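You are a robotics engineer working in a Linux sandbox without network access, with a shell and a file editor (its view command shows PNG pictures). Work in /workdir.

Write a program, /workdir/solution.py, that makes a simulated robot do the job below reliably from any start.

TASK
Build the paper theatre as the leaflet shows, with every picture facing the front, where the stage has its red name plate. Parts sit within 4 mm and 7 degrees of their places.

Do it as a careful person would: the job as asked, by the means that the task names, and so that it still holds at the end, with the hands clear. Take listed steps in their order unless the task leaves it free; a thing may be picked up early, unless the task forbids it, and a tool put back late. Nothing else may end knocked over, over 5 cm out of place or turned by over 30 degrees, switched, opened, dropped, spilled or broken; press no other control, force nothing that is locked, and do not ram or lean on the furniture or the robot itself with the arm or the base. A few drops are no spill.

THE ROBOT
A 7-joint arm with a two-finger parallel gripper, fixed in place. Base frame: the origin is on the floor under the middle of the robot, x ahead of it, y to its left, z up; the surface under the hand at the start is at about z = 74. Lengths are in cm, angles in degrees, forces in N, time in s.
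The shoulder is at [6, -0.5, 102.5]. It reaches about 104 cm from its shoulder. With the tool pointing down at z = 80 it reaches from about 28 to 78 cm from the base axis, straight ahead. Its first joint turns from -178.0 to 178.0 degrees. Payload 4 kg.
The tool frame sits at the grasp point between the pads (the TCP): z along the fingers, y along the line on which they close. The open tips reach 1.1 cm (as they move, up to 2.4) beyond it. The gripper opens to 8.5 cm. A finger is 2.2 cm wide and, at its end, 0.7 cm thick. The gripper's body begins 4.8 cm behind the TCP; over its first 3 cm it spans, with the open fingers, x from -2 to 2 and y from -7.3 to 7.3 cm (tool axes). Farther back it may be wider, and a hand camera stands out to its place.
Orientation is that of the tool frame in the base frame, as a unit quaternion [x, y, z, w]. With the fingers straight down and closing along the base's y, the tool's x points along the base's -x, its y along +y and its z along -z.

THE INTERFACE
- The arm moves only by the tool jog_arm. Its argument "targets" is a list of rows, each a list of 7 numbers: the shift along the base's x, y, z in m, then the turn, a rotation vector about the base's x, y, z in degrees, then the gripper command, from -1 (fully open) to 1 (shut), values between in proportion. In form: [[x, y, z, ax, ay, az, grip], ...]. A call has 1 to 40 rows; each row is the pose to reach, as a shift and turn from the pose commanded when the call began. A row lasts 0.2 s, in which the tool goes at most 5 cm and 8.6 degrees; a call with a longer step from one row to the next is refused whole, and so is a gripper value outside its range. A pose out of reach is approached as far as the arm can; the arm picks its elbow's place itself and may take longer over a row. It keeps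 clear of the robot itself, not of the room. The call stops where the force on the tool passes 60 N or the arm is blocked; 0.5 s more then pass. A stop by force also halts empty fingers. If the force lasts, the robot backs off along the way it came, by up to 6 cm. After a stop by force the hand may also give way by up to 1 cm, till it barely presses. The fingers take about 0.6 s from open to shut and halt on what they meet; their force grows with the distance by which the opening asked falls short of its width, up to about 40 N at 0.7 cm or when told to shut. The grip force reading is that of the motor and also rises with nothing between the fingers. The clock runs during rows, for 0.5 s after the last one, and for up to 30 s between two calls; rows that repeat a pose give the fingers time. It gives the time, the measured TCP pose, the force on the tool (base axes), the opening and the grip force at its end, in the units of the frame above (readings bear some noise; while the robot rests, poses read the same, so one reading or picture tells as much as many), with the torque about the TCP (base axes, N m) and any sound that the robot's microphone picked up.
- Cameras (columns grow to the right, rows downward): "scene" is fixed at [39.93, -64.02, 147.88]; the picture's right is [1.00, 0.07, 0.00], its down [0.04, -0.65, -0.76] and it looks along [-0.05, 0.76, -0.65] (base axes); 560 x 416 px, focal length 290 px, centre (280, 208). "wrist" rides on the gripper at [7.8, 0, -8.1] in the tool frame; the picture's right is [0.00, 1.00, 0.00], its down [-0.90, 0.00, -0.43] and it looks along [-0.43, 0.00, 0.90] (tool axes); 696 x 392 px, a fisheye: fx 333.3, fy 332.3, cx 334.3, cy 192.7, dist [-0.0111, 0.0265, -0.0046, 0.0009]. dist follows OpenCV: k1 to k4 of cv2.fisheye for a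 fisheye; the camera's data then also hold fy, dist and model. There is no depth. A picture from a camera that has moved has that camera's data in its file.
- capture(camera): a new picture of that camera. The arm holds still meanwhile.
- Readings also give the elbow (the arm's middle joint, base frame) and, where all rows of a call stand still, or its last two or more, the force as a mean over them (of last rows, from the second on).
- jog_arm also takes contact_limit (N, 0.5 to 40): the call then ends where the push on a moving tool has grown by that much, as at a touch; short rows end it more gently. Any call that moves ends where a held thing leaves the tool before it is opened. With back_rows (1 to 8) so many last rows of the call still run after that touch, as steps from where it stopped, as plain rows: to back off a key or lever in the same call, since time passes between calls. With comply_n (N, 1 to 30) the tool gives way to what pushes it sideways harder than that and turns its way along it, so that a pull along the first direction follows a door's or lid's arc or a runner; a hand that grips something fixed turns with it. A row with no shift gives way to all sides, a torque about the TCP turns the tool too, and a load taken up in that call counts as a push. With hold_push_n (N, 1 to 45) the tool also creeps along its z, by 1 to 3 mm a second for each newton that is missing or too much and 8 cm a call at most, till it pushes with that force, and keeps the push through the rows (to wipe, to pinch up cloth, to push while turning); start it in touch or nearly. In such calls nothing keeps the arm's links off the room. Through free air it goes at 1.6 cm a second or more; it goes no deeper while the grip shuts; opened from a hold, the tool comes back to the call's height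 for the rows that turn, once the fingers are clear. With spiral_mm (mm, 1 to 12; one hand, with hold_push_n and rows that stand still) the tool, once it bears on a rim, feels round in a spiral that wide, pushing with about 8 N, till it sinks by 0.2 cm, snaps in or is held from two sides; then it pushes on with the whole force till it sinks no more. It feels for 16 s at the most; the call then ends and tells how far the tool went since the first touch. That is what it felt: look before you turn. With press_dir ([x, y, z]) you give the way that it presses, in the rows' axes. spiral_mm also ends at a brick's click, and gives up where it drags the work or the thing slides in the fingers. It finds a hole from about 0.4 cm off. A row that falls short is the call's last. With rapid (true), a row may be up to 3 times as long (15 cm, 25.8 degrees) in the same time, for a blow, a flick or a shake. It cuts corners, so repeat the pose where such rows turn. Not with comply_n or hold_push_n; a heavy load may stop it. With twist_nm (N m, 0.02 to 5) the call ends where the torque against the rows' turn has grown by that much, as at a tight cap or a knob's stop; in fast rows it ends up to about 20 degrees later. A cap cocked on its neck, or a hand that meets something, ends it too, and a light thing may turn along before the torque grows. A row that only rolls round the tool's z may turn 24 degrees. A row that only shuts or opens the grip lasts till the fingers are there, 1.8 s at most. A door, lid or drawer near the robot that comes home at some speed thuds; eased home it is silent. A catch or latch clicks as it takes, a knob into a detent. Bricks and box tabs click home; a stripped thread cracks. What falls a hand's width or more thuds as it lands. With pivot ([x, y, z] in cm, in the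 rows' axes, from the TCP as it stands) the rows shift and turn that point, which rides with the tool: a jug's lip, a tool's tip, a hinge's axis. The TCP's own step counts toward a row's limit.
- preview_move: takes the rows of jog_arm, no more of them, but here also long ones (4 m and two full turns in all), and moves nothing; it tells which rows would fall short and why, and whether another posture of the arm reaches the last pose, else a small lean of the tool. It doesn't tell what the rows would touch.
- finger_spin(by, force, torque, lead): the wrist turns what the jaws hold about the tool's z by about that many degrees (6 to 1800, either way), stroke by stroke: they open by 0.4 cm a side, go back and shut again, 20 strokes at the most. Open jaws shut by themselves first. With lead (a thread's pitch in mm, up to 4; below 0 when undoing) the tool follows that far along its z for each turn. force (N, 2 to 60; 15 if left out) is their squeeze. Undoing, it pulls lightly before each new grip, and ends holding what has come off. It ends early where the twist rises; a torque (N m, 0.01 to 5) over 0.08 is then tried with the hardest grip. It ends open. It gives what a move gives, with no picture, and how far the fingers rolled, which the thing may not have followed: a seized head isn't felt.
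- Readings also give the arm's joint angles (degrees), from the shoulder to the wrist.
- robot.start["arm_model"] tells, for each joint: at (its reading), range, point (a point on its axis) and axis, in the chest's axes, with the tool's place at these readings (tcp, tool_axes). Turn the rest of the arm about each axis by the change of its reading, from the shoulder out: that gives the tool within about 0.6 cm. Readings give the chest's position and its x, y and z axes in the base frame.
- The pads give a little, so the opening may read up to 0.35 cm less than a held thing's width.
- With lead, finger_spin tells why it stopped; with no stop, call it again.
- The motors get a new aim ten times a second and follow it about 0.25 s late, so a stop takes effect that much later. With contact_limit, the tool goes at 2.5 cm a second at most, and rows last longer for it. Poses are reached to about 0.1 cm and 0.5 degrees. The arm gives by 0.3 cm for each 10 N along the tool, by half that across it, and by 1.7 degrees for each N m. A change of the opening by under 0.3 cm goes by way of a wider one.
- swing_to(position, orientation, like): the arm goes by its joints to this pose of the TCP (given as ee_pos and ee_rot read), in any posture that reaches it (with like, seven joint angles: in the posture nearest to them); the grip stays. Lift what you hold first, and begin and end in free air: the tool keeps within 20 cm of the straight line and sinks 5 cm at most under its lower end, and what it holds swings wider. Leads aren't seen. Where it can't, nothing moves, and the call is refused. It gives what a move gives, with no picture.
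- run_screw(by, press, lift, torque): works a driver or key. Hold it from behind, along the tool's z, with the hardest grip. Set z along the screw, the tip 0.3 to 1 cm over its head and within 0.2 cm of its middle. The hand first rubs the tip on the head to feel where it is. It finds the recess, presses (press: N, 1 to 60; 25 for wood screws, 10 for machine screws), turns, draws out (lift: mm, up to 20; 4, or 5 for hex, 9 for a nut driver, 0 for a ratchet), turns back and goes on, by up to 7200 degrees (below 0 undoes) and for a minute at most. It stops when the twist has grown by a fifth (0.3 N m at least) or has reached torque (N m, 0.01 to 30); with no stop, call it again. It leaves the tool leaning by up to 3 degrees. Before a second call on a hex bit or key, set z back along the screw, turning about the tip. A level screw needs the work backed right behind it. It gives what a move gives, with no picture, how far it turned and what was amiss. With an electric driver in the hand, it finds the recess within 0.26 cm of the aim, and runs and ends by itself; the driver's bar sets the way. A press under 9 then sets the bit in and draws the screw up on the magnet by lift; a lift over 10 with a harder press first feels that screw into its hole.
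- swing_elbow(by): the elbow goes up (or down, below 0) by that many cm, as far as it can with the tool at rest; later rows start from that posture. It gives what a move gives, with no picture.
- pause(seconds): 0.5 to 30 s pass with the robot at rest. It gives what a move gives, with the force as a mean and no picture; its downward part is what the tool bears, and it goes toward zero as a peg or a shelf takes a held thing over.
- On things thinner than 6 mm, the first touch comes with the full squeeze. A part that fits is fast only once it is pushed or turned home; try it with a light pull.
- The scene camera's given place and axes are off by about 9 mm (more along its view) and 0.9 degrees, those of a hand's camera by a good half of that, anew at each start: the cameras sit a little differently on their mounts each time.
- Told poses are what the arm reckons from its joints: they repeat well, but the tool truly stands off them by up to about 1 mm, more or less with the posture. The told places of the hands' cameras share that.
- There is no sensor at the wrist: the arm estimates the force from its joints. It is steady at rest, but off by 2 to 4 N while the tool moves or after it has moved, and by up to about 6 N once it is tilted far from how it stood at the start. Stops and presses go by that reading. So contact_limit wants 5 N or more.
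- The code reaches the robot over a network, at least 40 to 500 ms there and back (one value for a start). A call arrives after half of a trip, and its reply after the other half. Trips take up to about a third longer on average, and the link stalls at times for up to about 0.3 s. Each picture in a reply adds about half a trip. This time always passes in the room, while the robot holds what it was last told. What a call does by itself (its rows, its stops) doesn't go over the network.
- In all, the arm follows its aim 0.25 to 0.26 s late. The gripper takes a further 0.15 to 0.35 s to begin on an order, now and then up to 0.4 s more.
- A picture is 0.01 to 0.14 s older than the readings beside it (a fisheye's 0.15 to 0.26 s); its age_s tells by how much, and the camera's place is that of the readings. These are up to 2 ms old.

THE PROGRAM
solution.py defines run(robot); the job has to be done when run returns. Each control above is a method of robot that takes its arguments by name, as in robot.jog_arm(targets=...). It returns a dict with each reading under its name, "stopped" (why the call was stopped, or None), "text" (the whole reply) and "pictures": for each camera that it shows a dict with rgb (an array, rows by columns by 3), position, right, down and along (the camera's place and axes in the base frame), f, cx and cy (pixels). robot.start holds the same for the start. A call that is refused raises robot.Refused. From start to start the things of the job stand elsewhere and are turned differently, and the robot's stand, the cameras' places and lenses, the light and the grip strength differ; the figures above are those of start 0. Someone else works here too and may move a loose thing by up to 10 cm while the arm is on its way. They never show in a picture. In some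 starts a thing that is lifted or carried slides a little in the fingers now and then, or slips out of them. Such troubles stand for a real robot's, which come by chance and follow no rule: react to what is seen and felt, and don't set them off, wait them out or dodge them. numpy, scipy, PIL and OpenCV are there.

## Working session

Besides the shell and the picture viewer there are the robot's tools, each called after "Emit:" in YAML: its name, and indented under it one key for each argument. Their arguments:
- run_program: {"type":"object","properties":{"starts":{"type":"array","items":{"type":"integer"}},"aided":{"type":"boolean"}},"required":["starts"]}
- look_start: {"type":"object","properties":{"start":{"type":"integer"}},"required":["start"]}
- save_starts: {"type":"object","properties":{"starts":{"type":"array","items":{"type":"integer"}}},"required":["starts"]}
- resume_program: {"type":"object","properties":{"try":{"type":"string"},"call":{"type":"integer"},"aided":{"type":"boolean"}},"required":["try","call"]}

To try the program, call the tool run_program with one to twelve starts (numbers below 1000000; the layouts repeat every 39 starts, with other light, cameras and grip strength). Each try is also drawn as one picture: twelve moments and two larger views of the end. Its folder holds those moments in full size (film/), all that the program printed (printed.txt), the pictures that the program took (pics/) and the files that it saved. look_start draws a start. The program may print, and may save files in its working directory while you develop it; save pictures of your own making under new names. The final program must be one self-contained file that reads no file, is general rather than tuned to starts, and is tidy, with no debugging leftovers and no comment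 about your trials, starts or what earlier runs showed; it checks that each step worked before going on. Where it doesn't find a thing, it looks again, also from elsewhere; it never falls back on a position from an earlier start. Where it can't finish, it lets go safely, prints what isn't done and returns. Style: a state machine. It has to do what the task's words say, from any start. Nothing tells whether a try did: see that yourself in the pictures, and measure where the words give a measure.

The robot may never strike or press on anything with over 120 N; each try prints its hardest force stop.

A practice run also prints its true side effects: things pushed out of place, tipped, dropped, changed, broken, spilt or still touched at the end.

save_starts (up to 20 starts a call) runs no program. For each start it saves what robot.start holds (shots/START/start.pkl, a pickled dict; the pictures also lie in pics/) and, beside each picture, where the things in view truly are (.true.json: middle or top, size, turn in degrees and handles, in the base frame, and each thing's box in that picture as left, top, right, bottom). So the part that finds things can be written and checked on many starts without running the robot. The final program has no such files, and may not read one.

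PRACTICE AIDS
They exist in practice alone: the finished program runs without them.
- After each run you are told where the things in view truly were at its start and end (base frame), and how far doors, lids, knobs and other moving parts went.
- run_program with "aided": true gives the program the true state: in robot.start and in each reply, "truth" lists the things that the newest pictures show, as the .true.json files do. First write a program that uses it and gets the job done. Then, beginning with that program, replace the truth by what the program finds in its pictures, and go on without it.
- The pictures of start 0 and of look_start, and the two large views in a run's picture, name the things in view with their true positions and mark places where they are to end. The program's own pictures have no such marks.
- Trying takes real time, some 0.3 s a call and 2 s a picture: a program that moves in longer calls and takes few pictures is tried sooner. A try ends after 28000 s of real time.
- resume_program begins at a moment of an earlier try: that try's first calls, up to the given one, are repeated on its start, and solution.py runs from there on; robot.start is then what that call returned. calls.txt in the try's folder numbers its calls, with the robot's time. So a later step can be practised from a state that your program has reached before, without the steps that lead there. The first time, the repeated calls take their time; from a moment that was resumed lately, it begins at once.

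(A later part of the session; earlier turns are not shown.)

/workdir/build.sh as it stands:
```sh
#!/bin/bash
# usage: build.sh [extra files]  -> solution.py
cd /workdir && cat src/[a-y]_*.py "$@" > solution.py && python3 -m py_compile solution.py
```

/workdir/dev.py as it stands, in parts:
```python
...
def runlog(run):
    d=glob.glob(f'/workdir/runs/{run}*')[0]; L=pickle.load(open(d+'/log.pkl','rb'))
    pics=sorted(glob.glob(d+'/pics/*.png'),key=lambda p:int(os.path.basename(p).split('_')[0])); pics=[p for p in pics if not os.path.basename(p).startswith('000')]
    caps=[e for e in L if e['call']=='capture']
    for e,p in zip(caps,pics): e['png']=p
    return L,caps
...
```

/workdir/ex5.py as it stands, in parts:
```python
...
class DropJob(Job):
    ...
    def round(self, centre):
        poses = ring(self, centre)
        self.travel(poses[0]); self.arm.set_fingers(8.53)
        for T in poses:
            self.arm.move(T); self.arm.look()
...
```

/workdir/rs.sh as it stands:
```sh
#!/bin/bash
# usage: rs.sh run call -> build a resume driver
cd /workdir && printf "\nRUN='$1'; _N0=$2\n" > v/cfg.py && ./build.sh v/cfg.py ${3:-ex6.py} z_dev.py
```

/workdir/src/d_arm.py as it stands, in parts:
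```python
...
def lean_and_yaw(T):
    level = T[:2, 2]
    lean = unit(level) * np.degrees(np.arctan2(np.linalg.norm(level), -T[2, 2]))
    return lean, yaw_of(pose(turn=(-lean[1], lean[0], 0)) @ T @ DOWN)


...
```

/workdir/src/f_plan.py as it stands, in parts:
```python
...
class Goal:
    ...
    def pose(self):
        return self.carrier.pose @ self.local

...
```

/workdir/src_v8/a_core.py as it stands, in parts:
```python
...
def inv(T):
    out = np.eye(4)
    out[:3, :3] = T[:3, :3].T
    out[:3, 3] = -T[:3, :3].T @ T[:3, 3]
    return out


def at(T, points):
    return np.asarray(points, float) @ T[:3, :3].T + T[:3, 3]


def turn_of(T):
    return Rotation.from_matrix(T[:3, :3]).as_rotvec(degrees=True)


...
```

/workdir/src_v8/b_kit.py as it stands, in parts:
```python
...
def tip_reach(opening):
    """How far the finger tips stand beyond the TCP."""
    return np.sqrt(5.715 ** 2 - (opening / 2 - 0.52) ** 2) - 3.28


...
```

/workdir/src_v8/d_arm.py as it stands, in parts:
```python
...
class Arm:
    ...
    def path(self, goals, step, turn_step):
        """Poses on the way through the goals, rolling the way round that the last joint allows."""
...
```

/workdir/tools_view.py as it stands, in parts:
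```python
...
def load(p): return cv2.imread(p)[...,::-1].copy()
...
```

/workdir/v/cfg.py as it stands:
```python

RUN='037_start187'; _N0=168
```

```bash
cd /workdir && ls runs/041_start189 runs/041_start189/film && ls runs/041_start189/pics | wc -l; df -h /workdir | tail -1
```

```text
runs/041_start189:
calls.txt
film
film.png
pics
printed.txt
solution.py

runs/041_start189/film:
00_0s.png
01_31s.png
02_86s.png
03_111s.png
04_146s.png
05_190s.png
06_253s.png
07_318s.png
08_401s.png
09_495s.png
10_681s.png
11_839s.png
324
/dev/vda        252G  6.2G   76G   8% /
```

View /workdir/runs/041_start189/film.png

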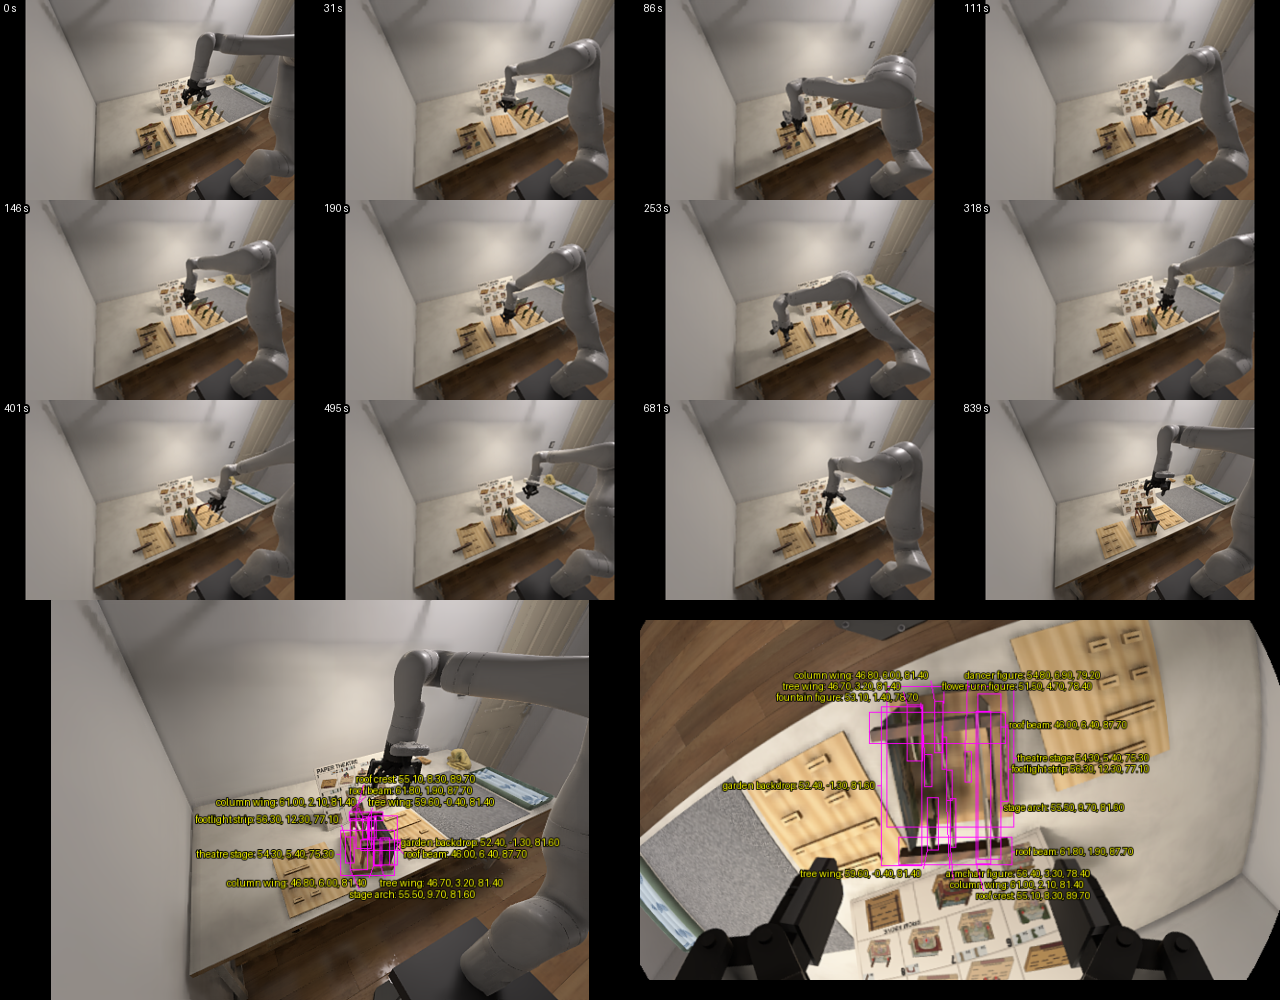

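```bash
cd /workdir && for d in 041_start189 041_start190; do ls -l --time-style=full-iso runs/$d/pics | sed -n '2p;$p' | cut -c30-100; ls -l --time-style=full-iso runs/$d/film.png | cut -c30-100; done; head -c 600 runs/041_start189/calls.txt; cut -d' ' -f2- runs/041_start189/calls.txt | awk '{print $1}' | sort | uniq -c | sort -rn | head
cat > chk.py <<'E'
# usage: python3 chk.py < pasted "truly, at the end" lines ; prints worst errors against the places
import sys,re,numpy as np
P={'fountain':[(0,4.2,78.7)],'armchair':[(-2.6,1.4,78.4)],'flower':[(2.6,1.4,78.4)],'dancer':[(0,-1.6,79.2)],'footlight':[(0,-7.2,77.1)],'garden':[(0,7,81.6)],
'tree':[(-6.7,4.2,81.4),(6.7,4.2,81.4)],'column':[(-7.38,1.4,81.4),(7.38,1.4,81.4)],'stage':[(0,-4.4,81.6)],'roof beam':[(-8.2,1.3,87.7),(8.2,1.3,87.7)],'roof crest':[(0,-3.0,89.7)]}
for line in sys.stdin:
    it=re.findall(r'([a-z][a-z ]*?) (?:middle|top) \[([-\d., ]+)\], turned ([-\d.]+)',line)
    if not it: continue
    it=[(n.strip(),np.array(eval(p)),float(t)) for n,p,t in it]
    _,c,yaw=[i for i in it if i[0]=='theatre stage'][0]; a=np.radians(yaw); R=np.array([[np.cos(a),np.sin(a)],[-np.sin(a),np.cos(a)]])
    out=[]
    for n,p,t in it:
        k=[k for k in P if n.startswith(k)]
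        if not k: continue
        q=np.append(R@(p-c)[:2],p[2]); out.append((min(np.linalg.norm(q-g) for g in P[k[0]]),abs((t-yaw+180)%360-180),n))
    w=max(out); print(line[:12].strip(),len(out),'parts; worst %.2f cm (%s); worst turn %.0f'%(w[0],w[2],max(o[1] for o in out)),'OK' if w[0]<=0.4 and max(o[1] for o in out)<=7 and len(out)==14 else 'CHECK')
E
python3 chk.py <<'E'
189: theatre stage middle [54.3, 5.4, 75.3], turned 164.0 degrees; fountain figure middle [53.1, 1.4, 78.7], turned 164.0 degrees; armchair figure middle [56.4, 3.3, 78.4], turned 164.0 degrees; flower urn figure middle [51.5, 4.7, 78.4], turned 164.0 degrees; dancer figure middle [54.8, 6.9, 79.2], turned 164.0 degrees; footlight strip middle [56.3, 12.3, 77.1], turned 164.0 degrees; garden backdrop middle [52.4, -1.3, 81.6], turned 164.0 degrees; tree wing middle [59.6, -0.4, 81.4], turned 164.0 degrees; tree wing middle [46.7, 3.2, 81.4], turned 164.0 degrees; column wing middle [61.0, 2.1, 81.4], turned 164.0 degrees; column wing middle [46.8, 6.0, 81.4], turned 164.0 degrees; stage arch middle [55.5, 9.7, 81.6], turned 164.0 degrees; roof beam middle [61.8, 1.9, 87.7], turned 164.0 degrees; roof beam middle [46.0, 6.4, 87.7], turned 164.0 degrees; roof crest middle [55.1, 8.3, 89.7], turned 164.0 degrees
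E
```

```text
95 1970-01-01 00:00:00.000000000 +0000 000_scene.json
56 1970-01-01 00:00:00.000000000 +0000 485_wrist.png
672 1970-01-01 00:00:00.000000000 +0000 runs/041_start189/film.png
94 1970-01-01 00:00:00.000000000 +0000 000_scene.json
76 1970-01-01 00:00:00.000000000 +0000 412_wrist.png
053 1970-01-01 00:00:00.000000000 +0000 runs/041_start190/film.png
1 4.9 s jog_arm
2 7.5 s swing_elbow
3 9.0 s jog_arm
4 10.8 s jog_arm
5 14.5 s swing_to
6 16.0 s jog_arm
7 16.3 s capture
8 18.8 s jog_arm
9 19.2 s capture
10 21.6 s jog_arm
11 22.0 s capture
12 24.5 s jog_arm
13 24.8 s capture
14 30.7 s jog_arm
15 32.5 s jog_arm
16 34.0 s jog_arm
17 34.3 s capture
18 38.2 s jog_arm
19 38.5 s capture
20 42.4 s jog_arm
21 42.8 s capture
22 46.6 s jog_arm
23 47.0 s capture
24 49.1 s jog_arm
25 50.8 s jog_arm
26 51.2 s capture
27 55.0 s jog_arm
28 55.3 s capture
29 59.1 s jog_arm
30 59.5 s capture
31 63.3 s jog_arm
32 63.7 s capture
33 86.3 s jog_arm
34 87.7 s swi      1 98.9
      1 98.6
      1 96.6
      1 95.2
      1 91.9
      1 91.6
      1 9.0
      1 89.5
      1 89.2
      1 87.7
189: theatre 14 parts; worst 0.11 cm (flower urn figure); worst turn 0 OK
```

```bash
cd /workdir && cat t65.py; cat t69.py | head -40; for r in runs/035_* runs/037_*; do echo $r; grep -o "DROP [a-z ]* [0-9]*" $r/printed.txt | tr '\n' ';'; echo; done; cat drops.py
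```

```text
# plans for strays at logged moments: run:call:name
from t20 import *
import time
for spec in sys.argv[1:]:
    run,n,name=spec.split(':'); L,C=runlog(run); e=[e for e in L if e['n']>=int(n) and e['call']=='capture'][0]
    W=cap_world(e); th=W.by[name]
    for c in W.cards: c.grasps=None
    t=time.time(); stray_grasps(th); t1=time.time(); tr=stray_onward(W,th)
    g=tr and tr.grasp
    print(spec,len(th.grasps),'%.0fs %.0fs'%(t1-t,time.time()-t1),tr and (type(g).__name__,'rim'*g.on_rim,'slant %.0f'%np.linalg.norm(turn_of(inv(g.tool)@g.entry)),g.tool[:3,3].round(1),g.tool[:3,2].round(2),'lean',lean_and_yaw(th.pose@g.entry)[0].round(),tr.goal.carrier.name,tr.goal.final,round(tr.cost,1),round(tr.pick_opening,1)),flush=True)
# regression of the stray finder: first rings after drops
from rings import *
import dev,time
k=int(sys.argv[1]); tag=sys.argv[2]; pats=sys.argv[3:] or ['037_*','035_*','034_*']
def episodes():
    for pat in pats:
        for d in sorted(glob.glob('/workdir/runs/'+pat)):
            run=os.path.basename(d); seen=Counter()
            for _,name,R in all_rings([run]):
                if R[-1]['belief'][name][0] is not None: continue
                seen[name]+=1
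                if seen[name]<=2: yield run,name,R
out=[]; w0=dev.witnessed
for run,name,R in list(episodes())[k::2]:
    W,V,th,place=ring_scene(R,name); log=[]; ts=truths(R,name)
    known=[at(o.pose,o.solids[0].corners).mean(0) for o in W.parts if o.pose is not None]
    ts=[t for t in ts if min(np.linalg.norm(c-t['centre']) for c in known)>0.7]
    def spy(world,thing,T,*a):
        w=w0(world,thing,T,*a); log.append((w,T,sys._getframe(1).f_locals['found'])); return w
    dev.witnessed=spy; t0=time.process_time(); f=find_stray(W,th,V,place,[])
    err=lambda T:min([np.linalg.norm(at(T,th.solids[0].corners).mean(0)-t['centre']) for t in ts]+[99])
    rows=[(F.match,w,F.count,err(T)) for w,T,F in log]; off=min([np.linalg.norm(place-t['centre'][:2]) for t in ts]+[99])
    best=lambda ok:max([(m*w,m,w) for m,w,c,e in rows if (e<0.6)==ok]+[(0,0,0)])
    print(run[9:],R[0]['n'],name[:9],'off%.0f'%off,'true %.2f=%.2f*%.2f'%best(True),'false %.2f=%.2f*%.2f'%best(False),'%.0fs'%(time.process_time()-t0),flush=True)
runs/035_start177

runs/035_start178
DROP dancer 131;DROP backdrop 252;DROP right column 376;
runs/035_start179
DROP left column 220;DROP arch 527;
runs/035_start180
DROP flower urn 112;
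runs/035_start181
DROP right column 266;DROP second beam 538;DROP crest 588;
runs/035_start182
DROP fountain 43;DROP armchair 188;DROP right column 614;
runs/037_start183
DROP footlights 108;DROP right tree 232;DROP right column 486;
runs/037_start184
DROP armchair 63;DROP dancer 180;DROP left column 344;
runs/037_start185
DROP left tree 184;DROP left column 291;DROP crest 461;
runs/037_start186
DROP left tree 175;DROP arch 475;DROP first beam 674;
runs/037_start187

runs/037_start188
DROP fountain 43;DROP first beam 416;DROP second beam 464;
# deliberate drop cases: list of (run, name, captures, truth)
from t20 import *
def cases(pattern='017_*'):
    out=[]
    for d in sorted(glob.glob('/workdir/runs/'+pattern)):
        run=os.path.basename(d); L,C=runlog(run); cur=None
        for e in C:
            if e['tag']=='round':
                if cur is None: cur=[]; out.append([run,e['thing'],cur])
                cur.append(e)
            else: cur=None
    for c in out:
        run,name,caps=c; W=cap_world(caps[0]); th=W.by[name]
        tn=RN.get(name) or ('roof beam' if 'beam' in name else name.split()[1]+' wing')
        ts={tuple(t['centre']):t for e in caps for t in e['truth'] if t['name']==tn}
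        known=[at(o.pose,(o.solids[0].low+o.solids[0].high)/2) for o in W.things if o.pose is not None and o is not th and o.name.split()[-1]==name.split()[-1]]
        known+=[np.array(p[3]['centre']) for p in out if len(p)>3 and p[0]==run and p[3] and p[3]['name']==tn]
        ts=[t for t in ts.values() if all(np.linalg.norm(k-t['centre'])>1.5 for k in known)]
        c.append(ts[0] if ts else None)
    return out
if __name__=='__main__':
    ims=[]
    for i,(run,name,caps,t) in enumerate(cases(sys.argv[1])):
        print(i,run[4:],name,t and (t['centre'],t['tilt']),len(caps))
        if not t or t['centre'][2]<70: continue
        V=[cap_view(e) for e in caps]; v=min(V,key=lambda v:np.linalg.norm(v.project(np.array(t['centre']))-(334,140)))
        u=v.project(np.array(t['centre'])); im=cv2.getRectSubPix(np.clip(v.rgb,0,255).astype(np.uint8),(170,150),tuple(map(float,u)))
        ims.append(label(up(im,1.6),'%d %s'%(i,name)))
    save('v/a.png',mont(ims,6))
```

```bash
cd /workdir && export OMP_NUM_THREADS=1 OPENBLAS_NUM_THREADS=1 && ls v/*.txt | head -30; (timeout 560 python3 t69.py 0 b > v/r0b.txt 2>&1 &  timeout 560 python3 t69.py 1 b > v/r1b.txt 2>&1; wait); cat v/r0b.txt v/r1b.txt | sort
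```

```text
v/k0.txt
v/k1.txt
v/p1.txt
v/p2.txt
v/r0.txt
v/t18a.txt
v/t18b.txt
v/t49_0.txt
v/t49_1.txt
v/t51_0.txt
v/t51_1.txt
v/t56_0.txt
v/t56_1.txt
172 79 armchair off11 true 0.46=0.66*0.71 false 0.20=0.39*0.50 14s
172 94 armchair off8 true 0.51=0.71*0.72 false 0.21=0.43*0.50 10s
173 377 second be off8 true 0.24=0.72*0.34 false 0.26=0.74*0.35 14s
174 339 crest off2 true 0.98=1.00*0.98 false 0.16=0.82*0.19 15s
174 383 crest off11 true 0.36=0.72*0.50 false 0.15=0.42*0.36 26s
175 157 backdrop off0 true 0.63=0.92*0.69 false 0.11=0.40*0.27 29s
178 135 dancer off3 true 0.52=0.76*0.68 false 0.16=0.46*0.34 13s
178 150 dancer off21 true 0.27=0.76*0.35 false 0.05=0.39*0.13 11s
178 256 backdrop off4 true 0.56=0.82*0.68 false 0.16=0.87*0.18 20s
178 381 right col off6 true 0.87=0.97*0.90 false 0.39=0.62*0.63 18s
179 225 left colu off4 true 0.64=0.89*0.72 false 0.39=0.64*0.61 17s
179 531 arch off8 true 0.41=0.74*0.55 false 0.11=0.38*0.30 28s
180 116 flower ur off2 true 0.22=0.68*0.33 false 0.07=0.42*0.17 13s
180 131 flower ur off16 true 0.21=0.70*0.31 false 0.05=0.25*0.19 13s
181 202 right tre off1 true 0.66=0.85*0.78 false 0.22=0.53*0.42 21s
181 270 right col off3 true 0.71=0.92*0.77 false 0.44=0.68*0.65 19s
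181 542 second be off2 true 0.31=0.78*0.40 false 0.19=0.60*0.31 16s
181 592 crest off5 true 0.57=0.82*0.69 false 0.19=0.43*0.45 21s
182 1000 first bea off19 true 0.00=0.00*0.00 false 0.06=0.59*0.09 16s
182 107 fountain off0 true 0.73=0.90*0.81 false 0.17=0.36*0.47 13s
182 193 armchair off2 true 0.39=0.78*0.50 false 0.19=0.54*0.34 11s
182 47 fountain off3 true 0.71=0.87*0.82 false 0.15=0.43*0.36 15s
182 490 left tree off3 true 0.52=0.85*0.61 false 0.24=0.61*0.40 20s
182 619 right col off6 true 0.84=0.97*0.86 false 0.44=0.66*0.67 21s
182 815 arch off50 true 0.00=0.00*0.00 false 0.13=0.58*0.22 31s
182 830 arch off29 true 0.00=0.00*0.00 false 0.07=0.42*0.17 24s
182 985 first bea off18 true 0.00=0.00*0.00 false 0.06=0.44*0.13 14s
183 112 footlight off5 true 0.40=0.76*0.52 false 0.16=0.46*0.36 16s
183 236 right tre off1 true 0.25=0.69*0.36 false 0.13=0.50*0.26 22s
183 251 right tre off13 true 0.24=0.60*0.41 false 0.22=0.92*0.24 25s
183 490 right col off6 true 0.57=0.77*0.74 false 0.40=0.59*0.68 24s
184 185 dancer off7 true 0.48=0.77*0.62 false 0.15=0.39*0.38 12s
184 348 left colu off7 true 0.46=0.72*0.64 false 0.25=0.50*0.50 15s
184 363 left colu off10 true 0.53=0.76*0.69 false 0.31=0.53*0.57 17s
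184 67 armchair off4 true 0.51=0.78*0.66 false 0.21=0.47*0.46 10s
184 82 armchair off1 true 0.45=0.71*0.63 false 0.11=0.31*0.37 10s
185 188 left tree off3 true 0.22=0.70*0.31 false 0.09=0.35*0.27 14s
185 203 left tree off20 true 0.00=0.00*0.00 false 0.13=0.42*0.31 16s
185 296 left colu off19 true 0.00=0.00*0.00 false 0.18=0.82*0.23 17s
185 310 left colu off19 true 0.00=0.00*0.00 false 0.15=0.44*0.34 18s
185 466 crest off12 true 0.76=0.94*0.81 false 0.16=0.47*0.34 18s
186 179 left tree off3 true 0.32=0.72*0.44 false 0.12=0.42*0.28 16s
186 480 arch off7 true 0.67=0.87*0.76 false 0.09=0.32*0.29 34s
186 543 arch off2 true 0.76=0.91*0.84 false 0.00=0.00*0.00 33s
186 678 first bea off2 true 0.44=0.87*0.50 false 0.10=0.45*0.23 14s
187 158 backdrop off9 true 0.34=0.77*0.44 false 0.05=0.37*0.13 26s
187 173 backdrop off9 true 0.33=0.74*0.44 false 0.16=0.46*0.34 23s
188 420 first bea off2 true 0.41=0.80*0.51 false 0.21=0.60*0.34 14s
188 469 second be off8 true 0.44=0.76*0.58 false 0.11=0.31*0.34 12s
188 47 fountain off6 true 0.85=0.95*0.89 false 0.12=0.30*0.38 13s
188 75 fountain off0 true 0.85=0.96*0.89 false 0.04=0.37*0.10 14s
```

```bash
cd /workdir && export OMP_NUM_THREADS=1 OPENBLAS_NUM_THREADS=1; (timeout 280 python3 t65.py "035_start178:270:backdrop" "037_start186:496:arch" "037_start184:364:left column" "035_start182:506:left tree" > v/p1.txt 2>&1 & timeout 280 python3 t65.py "034_start175:172:backdrop" "037_start183:127:footlights" "037_start185:204:left tree" "035_start181:217:right tree" "037_start186:194:left tree" > v/p2.txt 2>&1; wait); cat v/p1.txt v/p2.txt | cut -c1-250
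```

```text
035_start178:270:backdrop 24603 5s 1s ('Grasp', '', 'slant 0', array([-6.3,  0. , 12. ]), array([ 0.,  0., -1.]), 'lean', array([  7., -49.]), 'stage', True, np.float64(1.9), 2.2)
037_start186:496:arch 22582 6s 35s ('Grasp', 'rim', 'slant 0', array([-1.2,  1.8, 11.7]), array([-0., -1., -0.]), 'lean', array([0., 0.]), 'table', False, np.float64(22.4), np.float64(4.2))
Traceback (most recent call last):
  File "/workdir/t65.py", line 8, in <module>
    t=time.time(); stray_grasps(th); t1=time.time(); tr=stray_onward(W,th)
                                                        ~~~~~~~~~~~~^^^^^^
  File "/workdir/src/f_stray.py", line 113, in stray_onward
    for regrips, stops in enumerate((stands(world, card, (0,)), stands(world, card, (90, -90)), flat_spots(world, card))):
                                                                                                ~~~~~~~~~~^^^^^^^^^^^^^
  File "/workdir/src/f_stray.py", line 93, in flat_spots
    R = pose(turn=(0, 0, yaw)) @ pose(turn=(-90 * np.sign(-card.pose[2, 1] or 1), 0, 0)) @ pose(-card.spots.mean(0))
                                                           ~~~~~~~~~^^^^^^
TypeError: 'NoneType' object is not subscriptable
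034_start175:172:backdrop 24603 6s 0s ('Grasp', '', 'slant 0', array([-0.,  0., 12.]), array([ 0.,  0., -1.]), 'lean', array([-0., -0.]), 'stage', True, np.float64(0.0), 2.2)
037_start183:127:footlights 13702 4s 1s ('Grasp', '', 'slant 0', array([-0. ,  0. ,  4.3]), array([ 0.,  0., -1.]), 'lean', array([-0., -0.]), 'stage', True, np.float64(2.0), 2.2)
Traceback (most recent call last):
  File "/workdir/t65.py", line 8, in <module>
    t=time.time(); stray_grasps(th); t1=time.time(); tr=stray_onward(W,th)
                                                        ~~~~~~~~~~~~^^^^^^
  File "/workdir/src/f_stray.py", line 113, in stray_onward
    for regrips, stops in enumerate((stands(world, card, (0,)), stands(world, card, (90, -90)), flat_spots(world, card))):
                                                                                                ~~~~~~~~~~^^^^^^^^^^^^^
  File "/workdir/src/f_stray.py", line 93, in flat_spots
    R = pose(turn=(0, 0, yaw)) @ pose(turn=(-90 * np.sign(-card.pose[2, 1] or 1), 0, 0)) @ pose(-card.spots.mean(0))
                                                           ~~~~~~~~~^^^^^^
TypeError: 'NoneType' object is not subscriptable
```

```bash
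cd /workdir && cat > ex12.py <<'E'

_sg = stray_grasps
def stray_grasps(card):
    return [g for g in _sg(card) if g.arc and np.linalg.norm(turn_of(inv(g.tool) @ g.entry)) > 30] if card.carrier.name == 'table' else _sg(card)
E
sed -n 250,256p runs/035_start178/calls.txt; printf "\nRUN='035_start178'; _N0=253\n" > v/cfg.py && ./build.sh v/cfg.py ex11.py ex12.py z_dev.py
```

```text
250 559.3 s jog_arm
251 559.5 s capture
252 564.5 s jog_arm
253 569.5 s jog_arm
254 571.5 s jog_arm
255 573.0 s jog_arm
256 573.3 s capture
```

Emit:
resume_program:
  try: "035_start178"
  call: 253
  aided: true

```text
start 178: the program ran to its end; ended at 687 s after 52 calls; force stops 0; side effects: none; picture: runs/042_start178/film.png
truly, at the start (base frame, cm): theatre stage middle [61.0, 1.3, 75.3], turned -175.0 degrees; fountain figure middle [53.3, 28.9, 78.2], turned -90.0 degrees; armchair figure middle [53.3, 35.3, 78.0], turned -90.0 degrees; flower urn figure middle [59.3, 28.9, 78.0], turned -90.0 degrees; dancer figure middle [59.3, 35.2, 78.7], turned -90.0 degrees; footlight strip middle [65.3, 32.0, 76.7], turned -90.0 degrees; garden backdrop middle [71.2, -22.9, 81.2], turned -82.0 degrees; tree wing middle [57.1, -19.8, 81.0], turned -82.0 degrees; tree wing middle [58.6, -29.9, 81.0], turned -82.0 degrees; column wing middle [50.3, -20.1, 81.0], turned -82.0 degrees; column wing middle [51.9, -31.4, 81.0], turned -82.0 degrees; stage arch middle [64.4, -23.9, 81.2], turned -82.0 degrees; roof beam middle [58.2, 22.3, 75.9], turned -90.0 degrees; roof beam middle [58.2, 17.9, 75.9], turned -90.0 degrees; roof crest middle [71.8, 27.8, 77.2], turned -90.0 degrees; figure board middle [61.8, 27.8, 74.9], turned -90.0 degrees
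truly, at the end (base frame, cm): theatre stage middle [61.0, 1.3, 75.3], turned -175.0 degrees; fountain figure middle [61.3, -2.9, 78.7], turned -175.0 degrees; armchair figure middle [63.7, 0.1, 78.4], turned -176.0 degrees; flower urn figure middle [58.6, -0.4, 78.4], turned -175.0 degrees; dancer figure middle [60.9, 2.9, 79.2], turned -176.0 degrees; footlight strip middle [60.5, 8.4, 77.1], turned -175.0 degrees; garden backdrop middle [61.6, -5.7, 81.6], turned -175.0 degrees; tree wing middle [57.1, -19.8, 81.0], turned -82.0 degrees; tree wing middle [58.6, -29.9, 81.0], turned -82.0 degrees; column wing middle [50.3, -20.1, 81.0], turned -82.0 degrees; column wing middle [51.9, -31.4, 81.0], turned -82.0 degrees; stage arch middle [64.3, -23.9, 81.2], turned -82.0 degrees; roof beam middle [58.4, 22.3, 75.9], turned -90.0 degrees; roof beam middle [58.3, 17.9, 75.9], turned -90.0 degrees; roof crest middle [71.9, 27.7, 77.2], turned -90.0 degrees; scenery board middle [61.2, -24.3, 74.9], turned -82.0 degrees
{seat scoop35 c8}sOK
The theatre is built.
clock 687.0 cpu 30 calls 52
```

```bash
cd /workdir; ./rs.sh 037_start186 176 ex11.py; sed -n 174,180p runs/037_start186/calls.txt
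```

```text
174 312.8 s capture
175 316.7 s jog_arm
176 320.1 s jog_arm
177 321.8 s jog_arm
178 323.1 s jog_arm
179 323.3 s capture
180 326.2 s jog_arm
```

Emit:
resume_program:
  try: "037_start186"
  call: 176
  aided: true

```text
start 186: the program ran to its end; ended at 919 s after 260 calls; force stops 0; side effects: none; picture: runs/043_start186/film.png
truly, at the start (base frame, cm): theatre stage middle [61.7, 10.0, 75.3], turned -84.0 degrees; fountain figure middle [52.8, 36.3, 78.2], turned -91.0 degrees; armchair figure middle [52.9, 42.7, 78.0], turned -91.0 degrees; flower urn figure middle [58.8, 36.2, 78.0], turned -91.0 degrees; dancer figure middle [58.9, 42.6, 78.7], turned -91.0 degrees; footlight strip middle [64.8, 39.3, 76.7], turned -91.0 degrees; garden backdrop middle [71.8, -15.6, 81.2], turned -91.0 degrees; tree wing middle [58.5, -10.2, 81.0], turned -91.0 degrees; tree wing middle [58.3, -20.4, 81.0], turned -91.0 degrees; column wing middle [51.7, -9.5, 81.0], turned -91.0 degrees; column wing middle [51.5, -20.9, 81.0], turned -91.0 degrees; stage arch middle [65.0, -15.4, 81.2], turned -91.0 degrees; roof beam middle [45.4, 41.6, 75.1], turned 173.0 degrees; roof beam middle [68.1, 36.7, 75.9], turned 174.0 degrees; roof crest middle [71.2, 35.0, 77.2], turned -91.0 degrees; scenery board middle [61.8, -15.4, 74.9], turned -91.0 degrees
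truly, at the end (base frame, cm): theatre stage middle [61.7, 10.0, 75.3], turned -84.0 degrees; fountain figure middle [65.8, 10.4, 78.7], turned -84.0 degrees; armchair figure middle [62.8, 12.7, 78.4], turned -84.0 degrees; flower urn figure middle [63.3, 7.6, 78.4], turned -84.0 degrees; dancer figure middle [60.1, 9.9, 79.2], turned -84.0 degrees; footlight strip middle [54.5, 9.2, 77.1], turned -84.0 degrees; garden backdrop middle [68.9, 10.7, 81.6], turned -84.0 degrees; tree wing middle [65.2, 17.0, 81.4], turned -84.0 degrees; tree wing middle [58.3, -20.4, 81.0], turned -91.0 degrees; column wing middle [51.7, -9.5, 81.0], turned -91.0 degrees; column wing middle [51.5, -20.9, 81.0], turned -91.0 degrees; stage arch middle [65.0, -15.5, 81.2], turned -91.0 degrees; roof beam middle [45.4, 41.6, 75.1], turned 173.0 degrees; roof beam middle [68.6, 36.3, 75.9], turned 176.0 degrees; roof crest middle [71.9, 34.6, 77.2], turned -91.0 degrees
{fig rim c15}[206 carry left tree LEFT]s{tab rim c28}[246 carry left tree LEFT]s{tab rim c29}s{fig rim c15}[309 carry left tree LEFT]s{tab rim c28}s{fig rim c15}s{seat  c2}sOK
The theatre is built.
clock 918.7 cpu 156 calls 260
```

```bash
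cd /workdir && export OMP_NUM_THREADS=1 OPENBLAS_NUM_THREADS=1; cat > t71.py <<'E'
from t20 import *
run=sys.argv[1]; L,C=runlog(run)
for a,b in zip(sys.argv[2::2],sys.argv[3::2]):
  last=None
  for e in L:
    if int(a)<=e['n']<=int(b):
        s=e['state']; T=pose(s['ee_pos']); T[:3,:3]=Rotation.from_quat(s['ee_rot']).as_matrix(); l,y=lean_and_yaw(T)
        tr=e.get('tr')
        if tr and e['tag']=='grip' and last!='grip': print('   grasp',tr['tool'][:3,3].round(1),'z',tr['tool'][:3,2].round(2),'y',tr['tool'][:3,1].round(2),'w %.2f'%tr['width'],tr['carrier'])
        last=e['tag']
        if e['call']=='capture':
            t=[t for t in e['truth'] or [] if t['name']=='tree wing']
            print(e['n'],e['tag'],'look',[(x['centre'],x.get('tilt')) for x in t if x['centre'][2]!=81.0])
        else: print(e['n'],e['tag'],len(e['kw'].get('targets',[])),np.round(s['ee_pos'],1),'lean',l.round(),'yaw %.0f'%y,'w %.2f'%s['width'],'F %.1f'%s['grip_force'],'cmd %.2f'%(4.265*(1-e['kw']['targets'][-1][6])) if 'targets' in e['kw'] else '',(s.get('stopped') or '')[:25])
  print()
E
python3 t71.py 043_start186 197 207 237 247 300 310 | cut -c1-170
```

```text
   grasp [-0.8 -2.3  7.9] z [-0.    0.64 -0.77] y [ 1. -0. -0.] w 2.95 figure board
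197 grip 14 [64.9 16.3 84. ] lean [21.  2.] yaw -175 w 4.87 F 0.1 cmd 4.95 
198 grip 3 [64.9 16.3 84.6] lean [21.  2.] yaw -175 w 4.93 F 0.1 cmd 4.95 
199 grip 2 [64.9 16.3 84.6] lean [21.  2.] yaw -175 w 3.31 F 0.1 cmd 3.30 
200 grip 3 [64.9 16.3 84.6] lean [21.  2.] yaw -175 w 2.87 F 13.6 cmd 2.50 
201 lift 6 [64.9 16.3 86.6] lean [21.  2.] yaw -175 w 2.87 F 13.8 cmd 2.50 
202 lift look [([66.6, 15.3, 84.5], 19)]
203 carry 12 [62.8 40.2 98.1] lean [40. -1.] yaw 179 w 2.87 F 14.1 cmd 2.50 
204 carry 0 [62.8 40.1 98.1] lean [40. -1.] yaw 179 w 2.87 F 13.7  
205 carry look [([64.9, 38.9, 96.6], 0)]
206 carry 7 [62.8 38.9 86.6] lean [40.  5.] yaw 176 w 2.44 F 0.1 cmd 2.50 stopped in row 7: the hel
207 search 23 [60.7 30.3 97.9] lean [0. 0.] yaw 62 w 2.44 F 0.0 cmd 2.50 

237 approach look [([73.3, 38.4, 77.1], 120)]
238 approach 5 [68.1 39.8 83.6] lean [10. -2.] yaw 169 w 5.19 F 0.0 cmd 5.25 
239 approach look [([73.3, 38.4, 77.1], 120)]
   grasp [-0.  -1.9 -0.8] z [0.   0.77 0.64] y [ 1.  0. -0.] w 3.25 table
240 grip 12 [68.4 39.8 81.5] lean [10. -2.] yaw 169 w 5.19 F 0.1 cmd 5.25 
241 grip 3 [68.4 39.8 82. ] lean [10. -2.] yaw 169 w 5.19 F 0.2 cmd 5.25 
242 grip 2 [68.4 39.8 81.9] lean [10. -2.] yaw 169 w 3.60 F 0.1 cmd 3.60 
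243 grip 3 [68.4 39.8 82. ] lean [10. -2.] yaw 169 w 3.19 F 17.5 cmd 2.80 
244 lift 6 [68.4 39.8 84. ] lean [10. -2.] yaw 169 w 3.19 F 17.7 cmd 2.80 
245 lift look [([73.3, 38.4, 79.2], 119)]
246 carry 28 [67.9 39.4 98.3] lean [12.  3.] yaw 177 w 2.81 F 0.0 cmd 2.80 stopped in row 8: the hel
247 search 20 [66.1 35.2 97.9] lean [4. 2.] yaw 63 w 2.81 F 0.0 cmd 2.80 

300 approach look [([56.7, 37.0, 76.0], 90)]
301 approach 6 [56.9 36.4 79.4] lean [ 43. -25.] yaw 149 w 6.47 F 0.1 cmd 6.45 
302 approach look [([56.7, 37.0, 76.0], 90)]
   grasp [-0.  -1.6  3.6] z [-0.    0.64 -0.77] y [-1.  0.  0.] w 4.45 figure board
303 grip 17 [58.8 35.4 76.9] lean [ 43. -25.] yaw 149 w 6.47 F 0.0 cmd 6.45 
304 grip 3 [58.8 35.4 77.3] lean [ 43. -25.] yaw 149 w 6.47 F 0.2 cmd 6.45 
305 grip 2 [58.8 35.4 77.3] lean [ 43. -25.] yaw 149 w 4.81 F 0.1 cmd 4.80 
306 grip 3 [58.8 35.4 77.3] lean [ 43. -25.] yaw 149 w 4.41 F 15.0 cmd 4.00 
307 lift 6 [58.7 35.4 79.3] lean [ 43. -25.] yaw 149 w 4.41 F 14.4 cmd 4.00 
308 lift look [([56.7, 37.0, 78.0], 90)]
309 carry 40 [60.4 36.6 94.6] lean [ 42. -17.] yaw -137 w 3.97 F 0.0 cmd 4.00 stopped in row 18: the he
310 search 29 [56.5 30.7 97.9] lean [-0. -0.] yaw 64 w 3.97 F 0.1 cmd 4.00 
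```

```bash
cd /workdir && export OMP_NUM_THREADS=1 OPENBLAS_NUM_THREADS=1 && cat > t72.py <<'E'
from t20 import *
for d in sorted(glob.glob('/workdir/runs/0[2-9]*')):
    run=os.path.basename(d)
    if run<'023' or not os.path.exists(d+'/log.pkl'): continue
    L=pickle.load(open(d+'/log.pkl','rb')); i=0
    while i<len(L):
        e=L[i]
        if e['tag']=='lift' and L[i-1]['tag']=='grip' and e.get('tr',{}).get('rim'):
            tr=e['tr']; j=i; g=L[i-1]['state']
            while j<len(L)-1 and L[j]['tag'] not in('release','search','lower_back','choose','approach','finish') : j+=1
            x=L[j-1]; s=x['state']; lost=L[j]['tag']=='search'
            T=tr['tool']; tip=at(T,(0,0,tip_reach(tr['width']))); pitch=np.degrees(np.arccos(abs(T[1,2])))
            beyond=tip[1]*np.sign(T[1,2])+1.1*np.sin(np.radians(pitch))-0.1
            print(run[:3],run[9:],e['n'],e['thing'][:9].ljust(9),'w%.2f'%tr['width'],'read %+.2f'%(g['width']-tr['width']),'F%2.0f'%g['grip_force'],'p%2.0f b%.1f'%(pitch,beyond),tr['carrier'][:3],('LOST '+x['tag']+' '+(s.get('stopped') or '')[11:18]+'/%d'%len(x.get('kw',{}).get('targets',[]))) if lost else L[j]['tag'],'%.0fs'%(s['clock']-g['clock']))
            i=j
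        i+=1
E
python3 t72.py
```

```text
023 123 110 flower ur w6.40 read -0.09 F10 p28 b-0.0 tab release 19s
023 123 149 flower ur w3.65 read -0.05 F12 p40 b0.5 fig release 25s
026 126 131 footlight w3.75 read -0.04 F15 p50 b1.1 sta release 19s
028 161 273 right col w3.25 read -0.06 F11 p40 b0.0 tab release 13s
028 161 309 right col w3.25 read -0.06 F10 p50 b0.5 sce release 17s
028 162 147 armchair  w6.45 read -1.00 F 2 p28 b0.5 tab LOST lift /6 2s
028 162 172 armchair  w6.45 read -0.13 F12 p40 b0.0 tab release 15s
028 162 210 armchair  w3.05 read -0.12 F12 p50 b0.0 sta release 28s
034 172 116 armchair  w6.45 read -1.00 F 2 p 0 b0.5 tab LOST lift /6 2s
034 174 360 crest     w3.45 read -0.01 F14 p40 b0.0 sce LOST carry /0 8s
034 174 417 crest     w4.85 read -0.05 F15 p50 b0.5 sce LOST insert row 13:/14 47s
035 178 215 dancer    w3.65 read -0.05 F16 p40 b0.5 sta release 19s
035 179 246 left colu w3.25 read -0.02 F12 p40 b0.5 fig lower_back 216s
035 179 410 left colu w3.25 read -0.05 F14 p40 b0.5 fig release 56s
035 179 551 arch      w3.05 read -0.04 F11 p28 b0.5 tab release 16s
035 179 587 arch      w3.05 read -0.04 F10 p50 b0.5 sce release 28s
035 181 291 right col w3.85 read -0.05 F 9 p 0 b0.5 tab release 17s
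035 181 329 right col w3.25 read -0.05 F 8 p50 b0.5 sce release 21s
035 181 613 crest     w3.50 read +0.02 F 9 p40 b0.5 fig release 43s
035 181 688 crest     w4.85 read -0.05 F 9 p40 b0.5 sce LOST carry row 22:/34 7s
035 182 67 fountain  w6.95 read -0.14 F10 p40 b0.0 tab release 14s
035 182 103 fountain  w4.10 read -0.46 F11 p40 b0.0 fig LOST lift row 5: /6 1s
035 182 127 fountain  w4.10 read -0.07 F14 p40 b0.0 fig release 20s
035 182 324 armchair  w4.15 read -0.07 F11 p50 b0.5 fig release 16s
035 182 532 left tree w4.10 read -0.07 F13 p50 b1.1 sta release 15s
035 182 640 right col w3.85 read -0.05 F11 p 0 b0.0 tab release 16s
035 182 698 right col w3.25 read -0.05 F12 p50 b0.5 fig release 49s
037 183 511 right col w3.25 read -0.05 F16 p28 b0.5 tab release 22s
037 183 549 right col w3.25 read -0.05 F16 p50 b0.5 fig release 45s
037 184 205 dancer    w3.45 read -0.05 F14 p40 b0.0 fig release 24s
037 185 501 crest     w1.90 read -0.10 F 8 p40 b0.0 sce release 19s
037 186 501 arch      w2.20 read -0.11 F14 p 0 b0.5 tab release 14s
037 186 537 arch      w3.05 read -0.06 F17 p50 b0.5 sce LOST carry row 22:/40 8s
037 186 564 arch      w3.05 read +0.02 F21 p28 b0.5 tab release 13s
037 186 599 arch      w3.05 read -0.06 F18 p50 b0.0 sce release 17s
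037 188 69 fountain  w4.10 read -0.61 F 4 p40 b-0.0 fig LOST carry row 1: /24 4s
037 188 95 fountain  w3.85 read -0.29 F 4 p40 b0.0 sta release 19s
043 186 201 left tree w2.95 read -0.08 F14 p50 b0.0 fig LOST carry row 7: /7 12s
043 186 244 left tree w3.25 read -0.06 F18 p40 b0.5 tab LOST carry row 8: /28 5s
043 186 270 left tree w5.20 read -0.01 F17 p 0 b0.5 tab release 15s
043 186 307 left tree w4.45 read -0.04 F15 p50 b0.5 fig LOST carry row 18:/40 7s
043 186 333 left tree w4.45 read -0.04 F14 p 0 b0.5 tab release 14s
043 186 369 left tree w2.05 read -0.05 F18 p50 b0.0 fig release 21s
```

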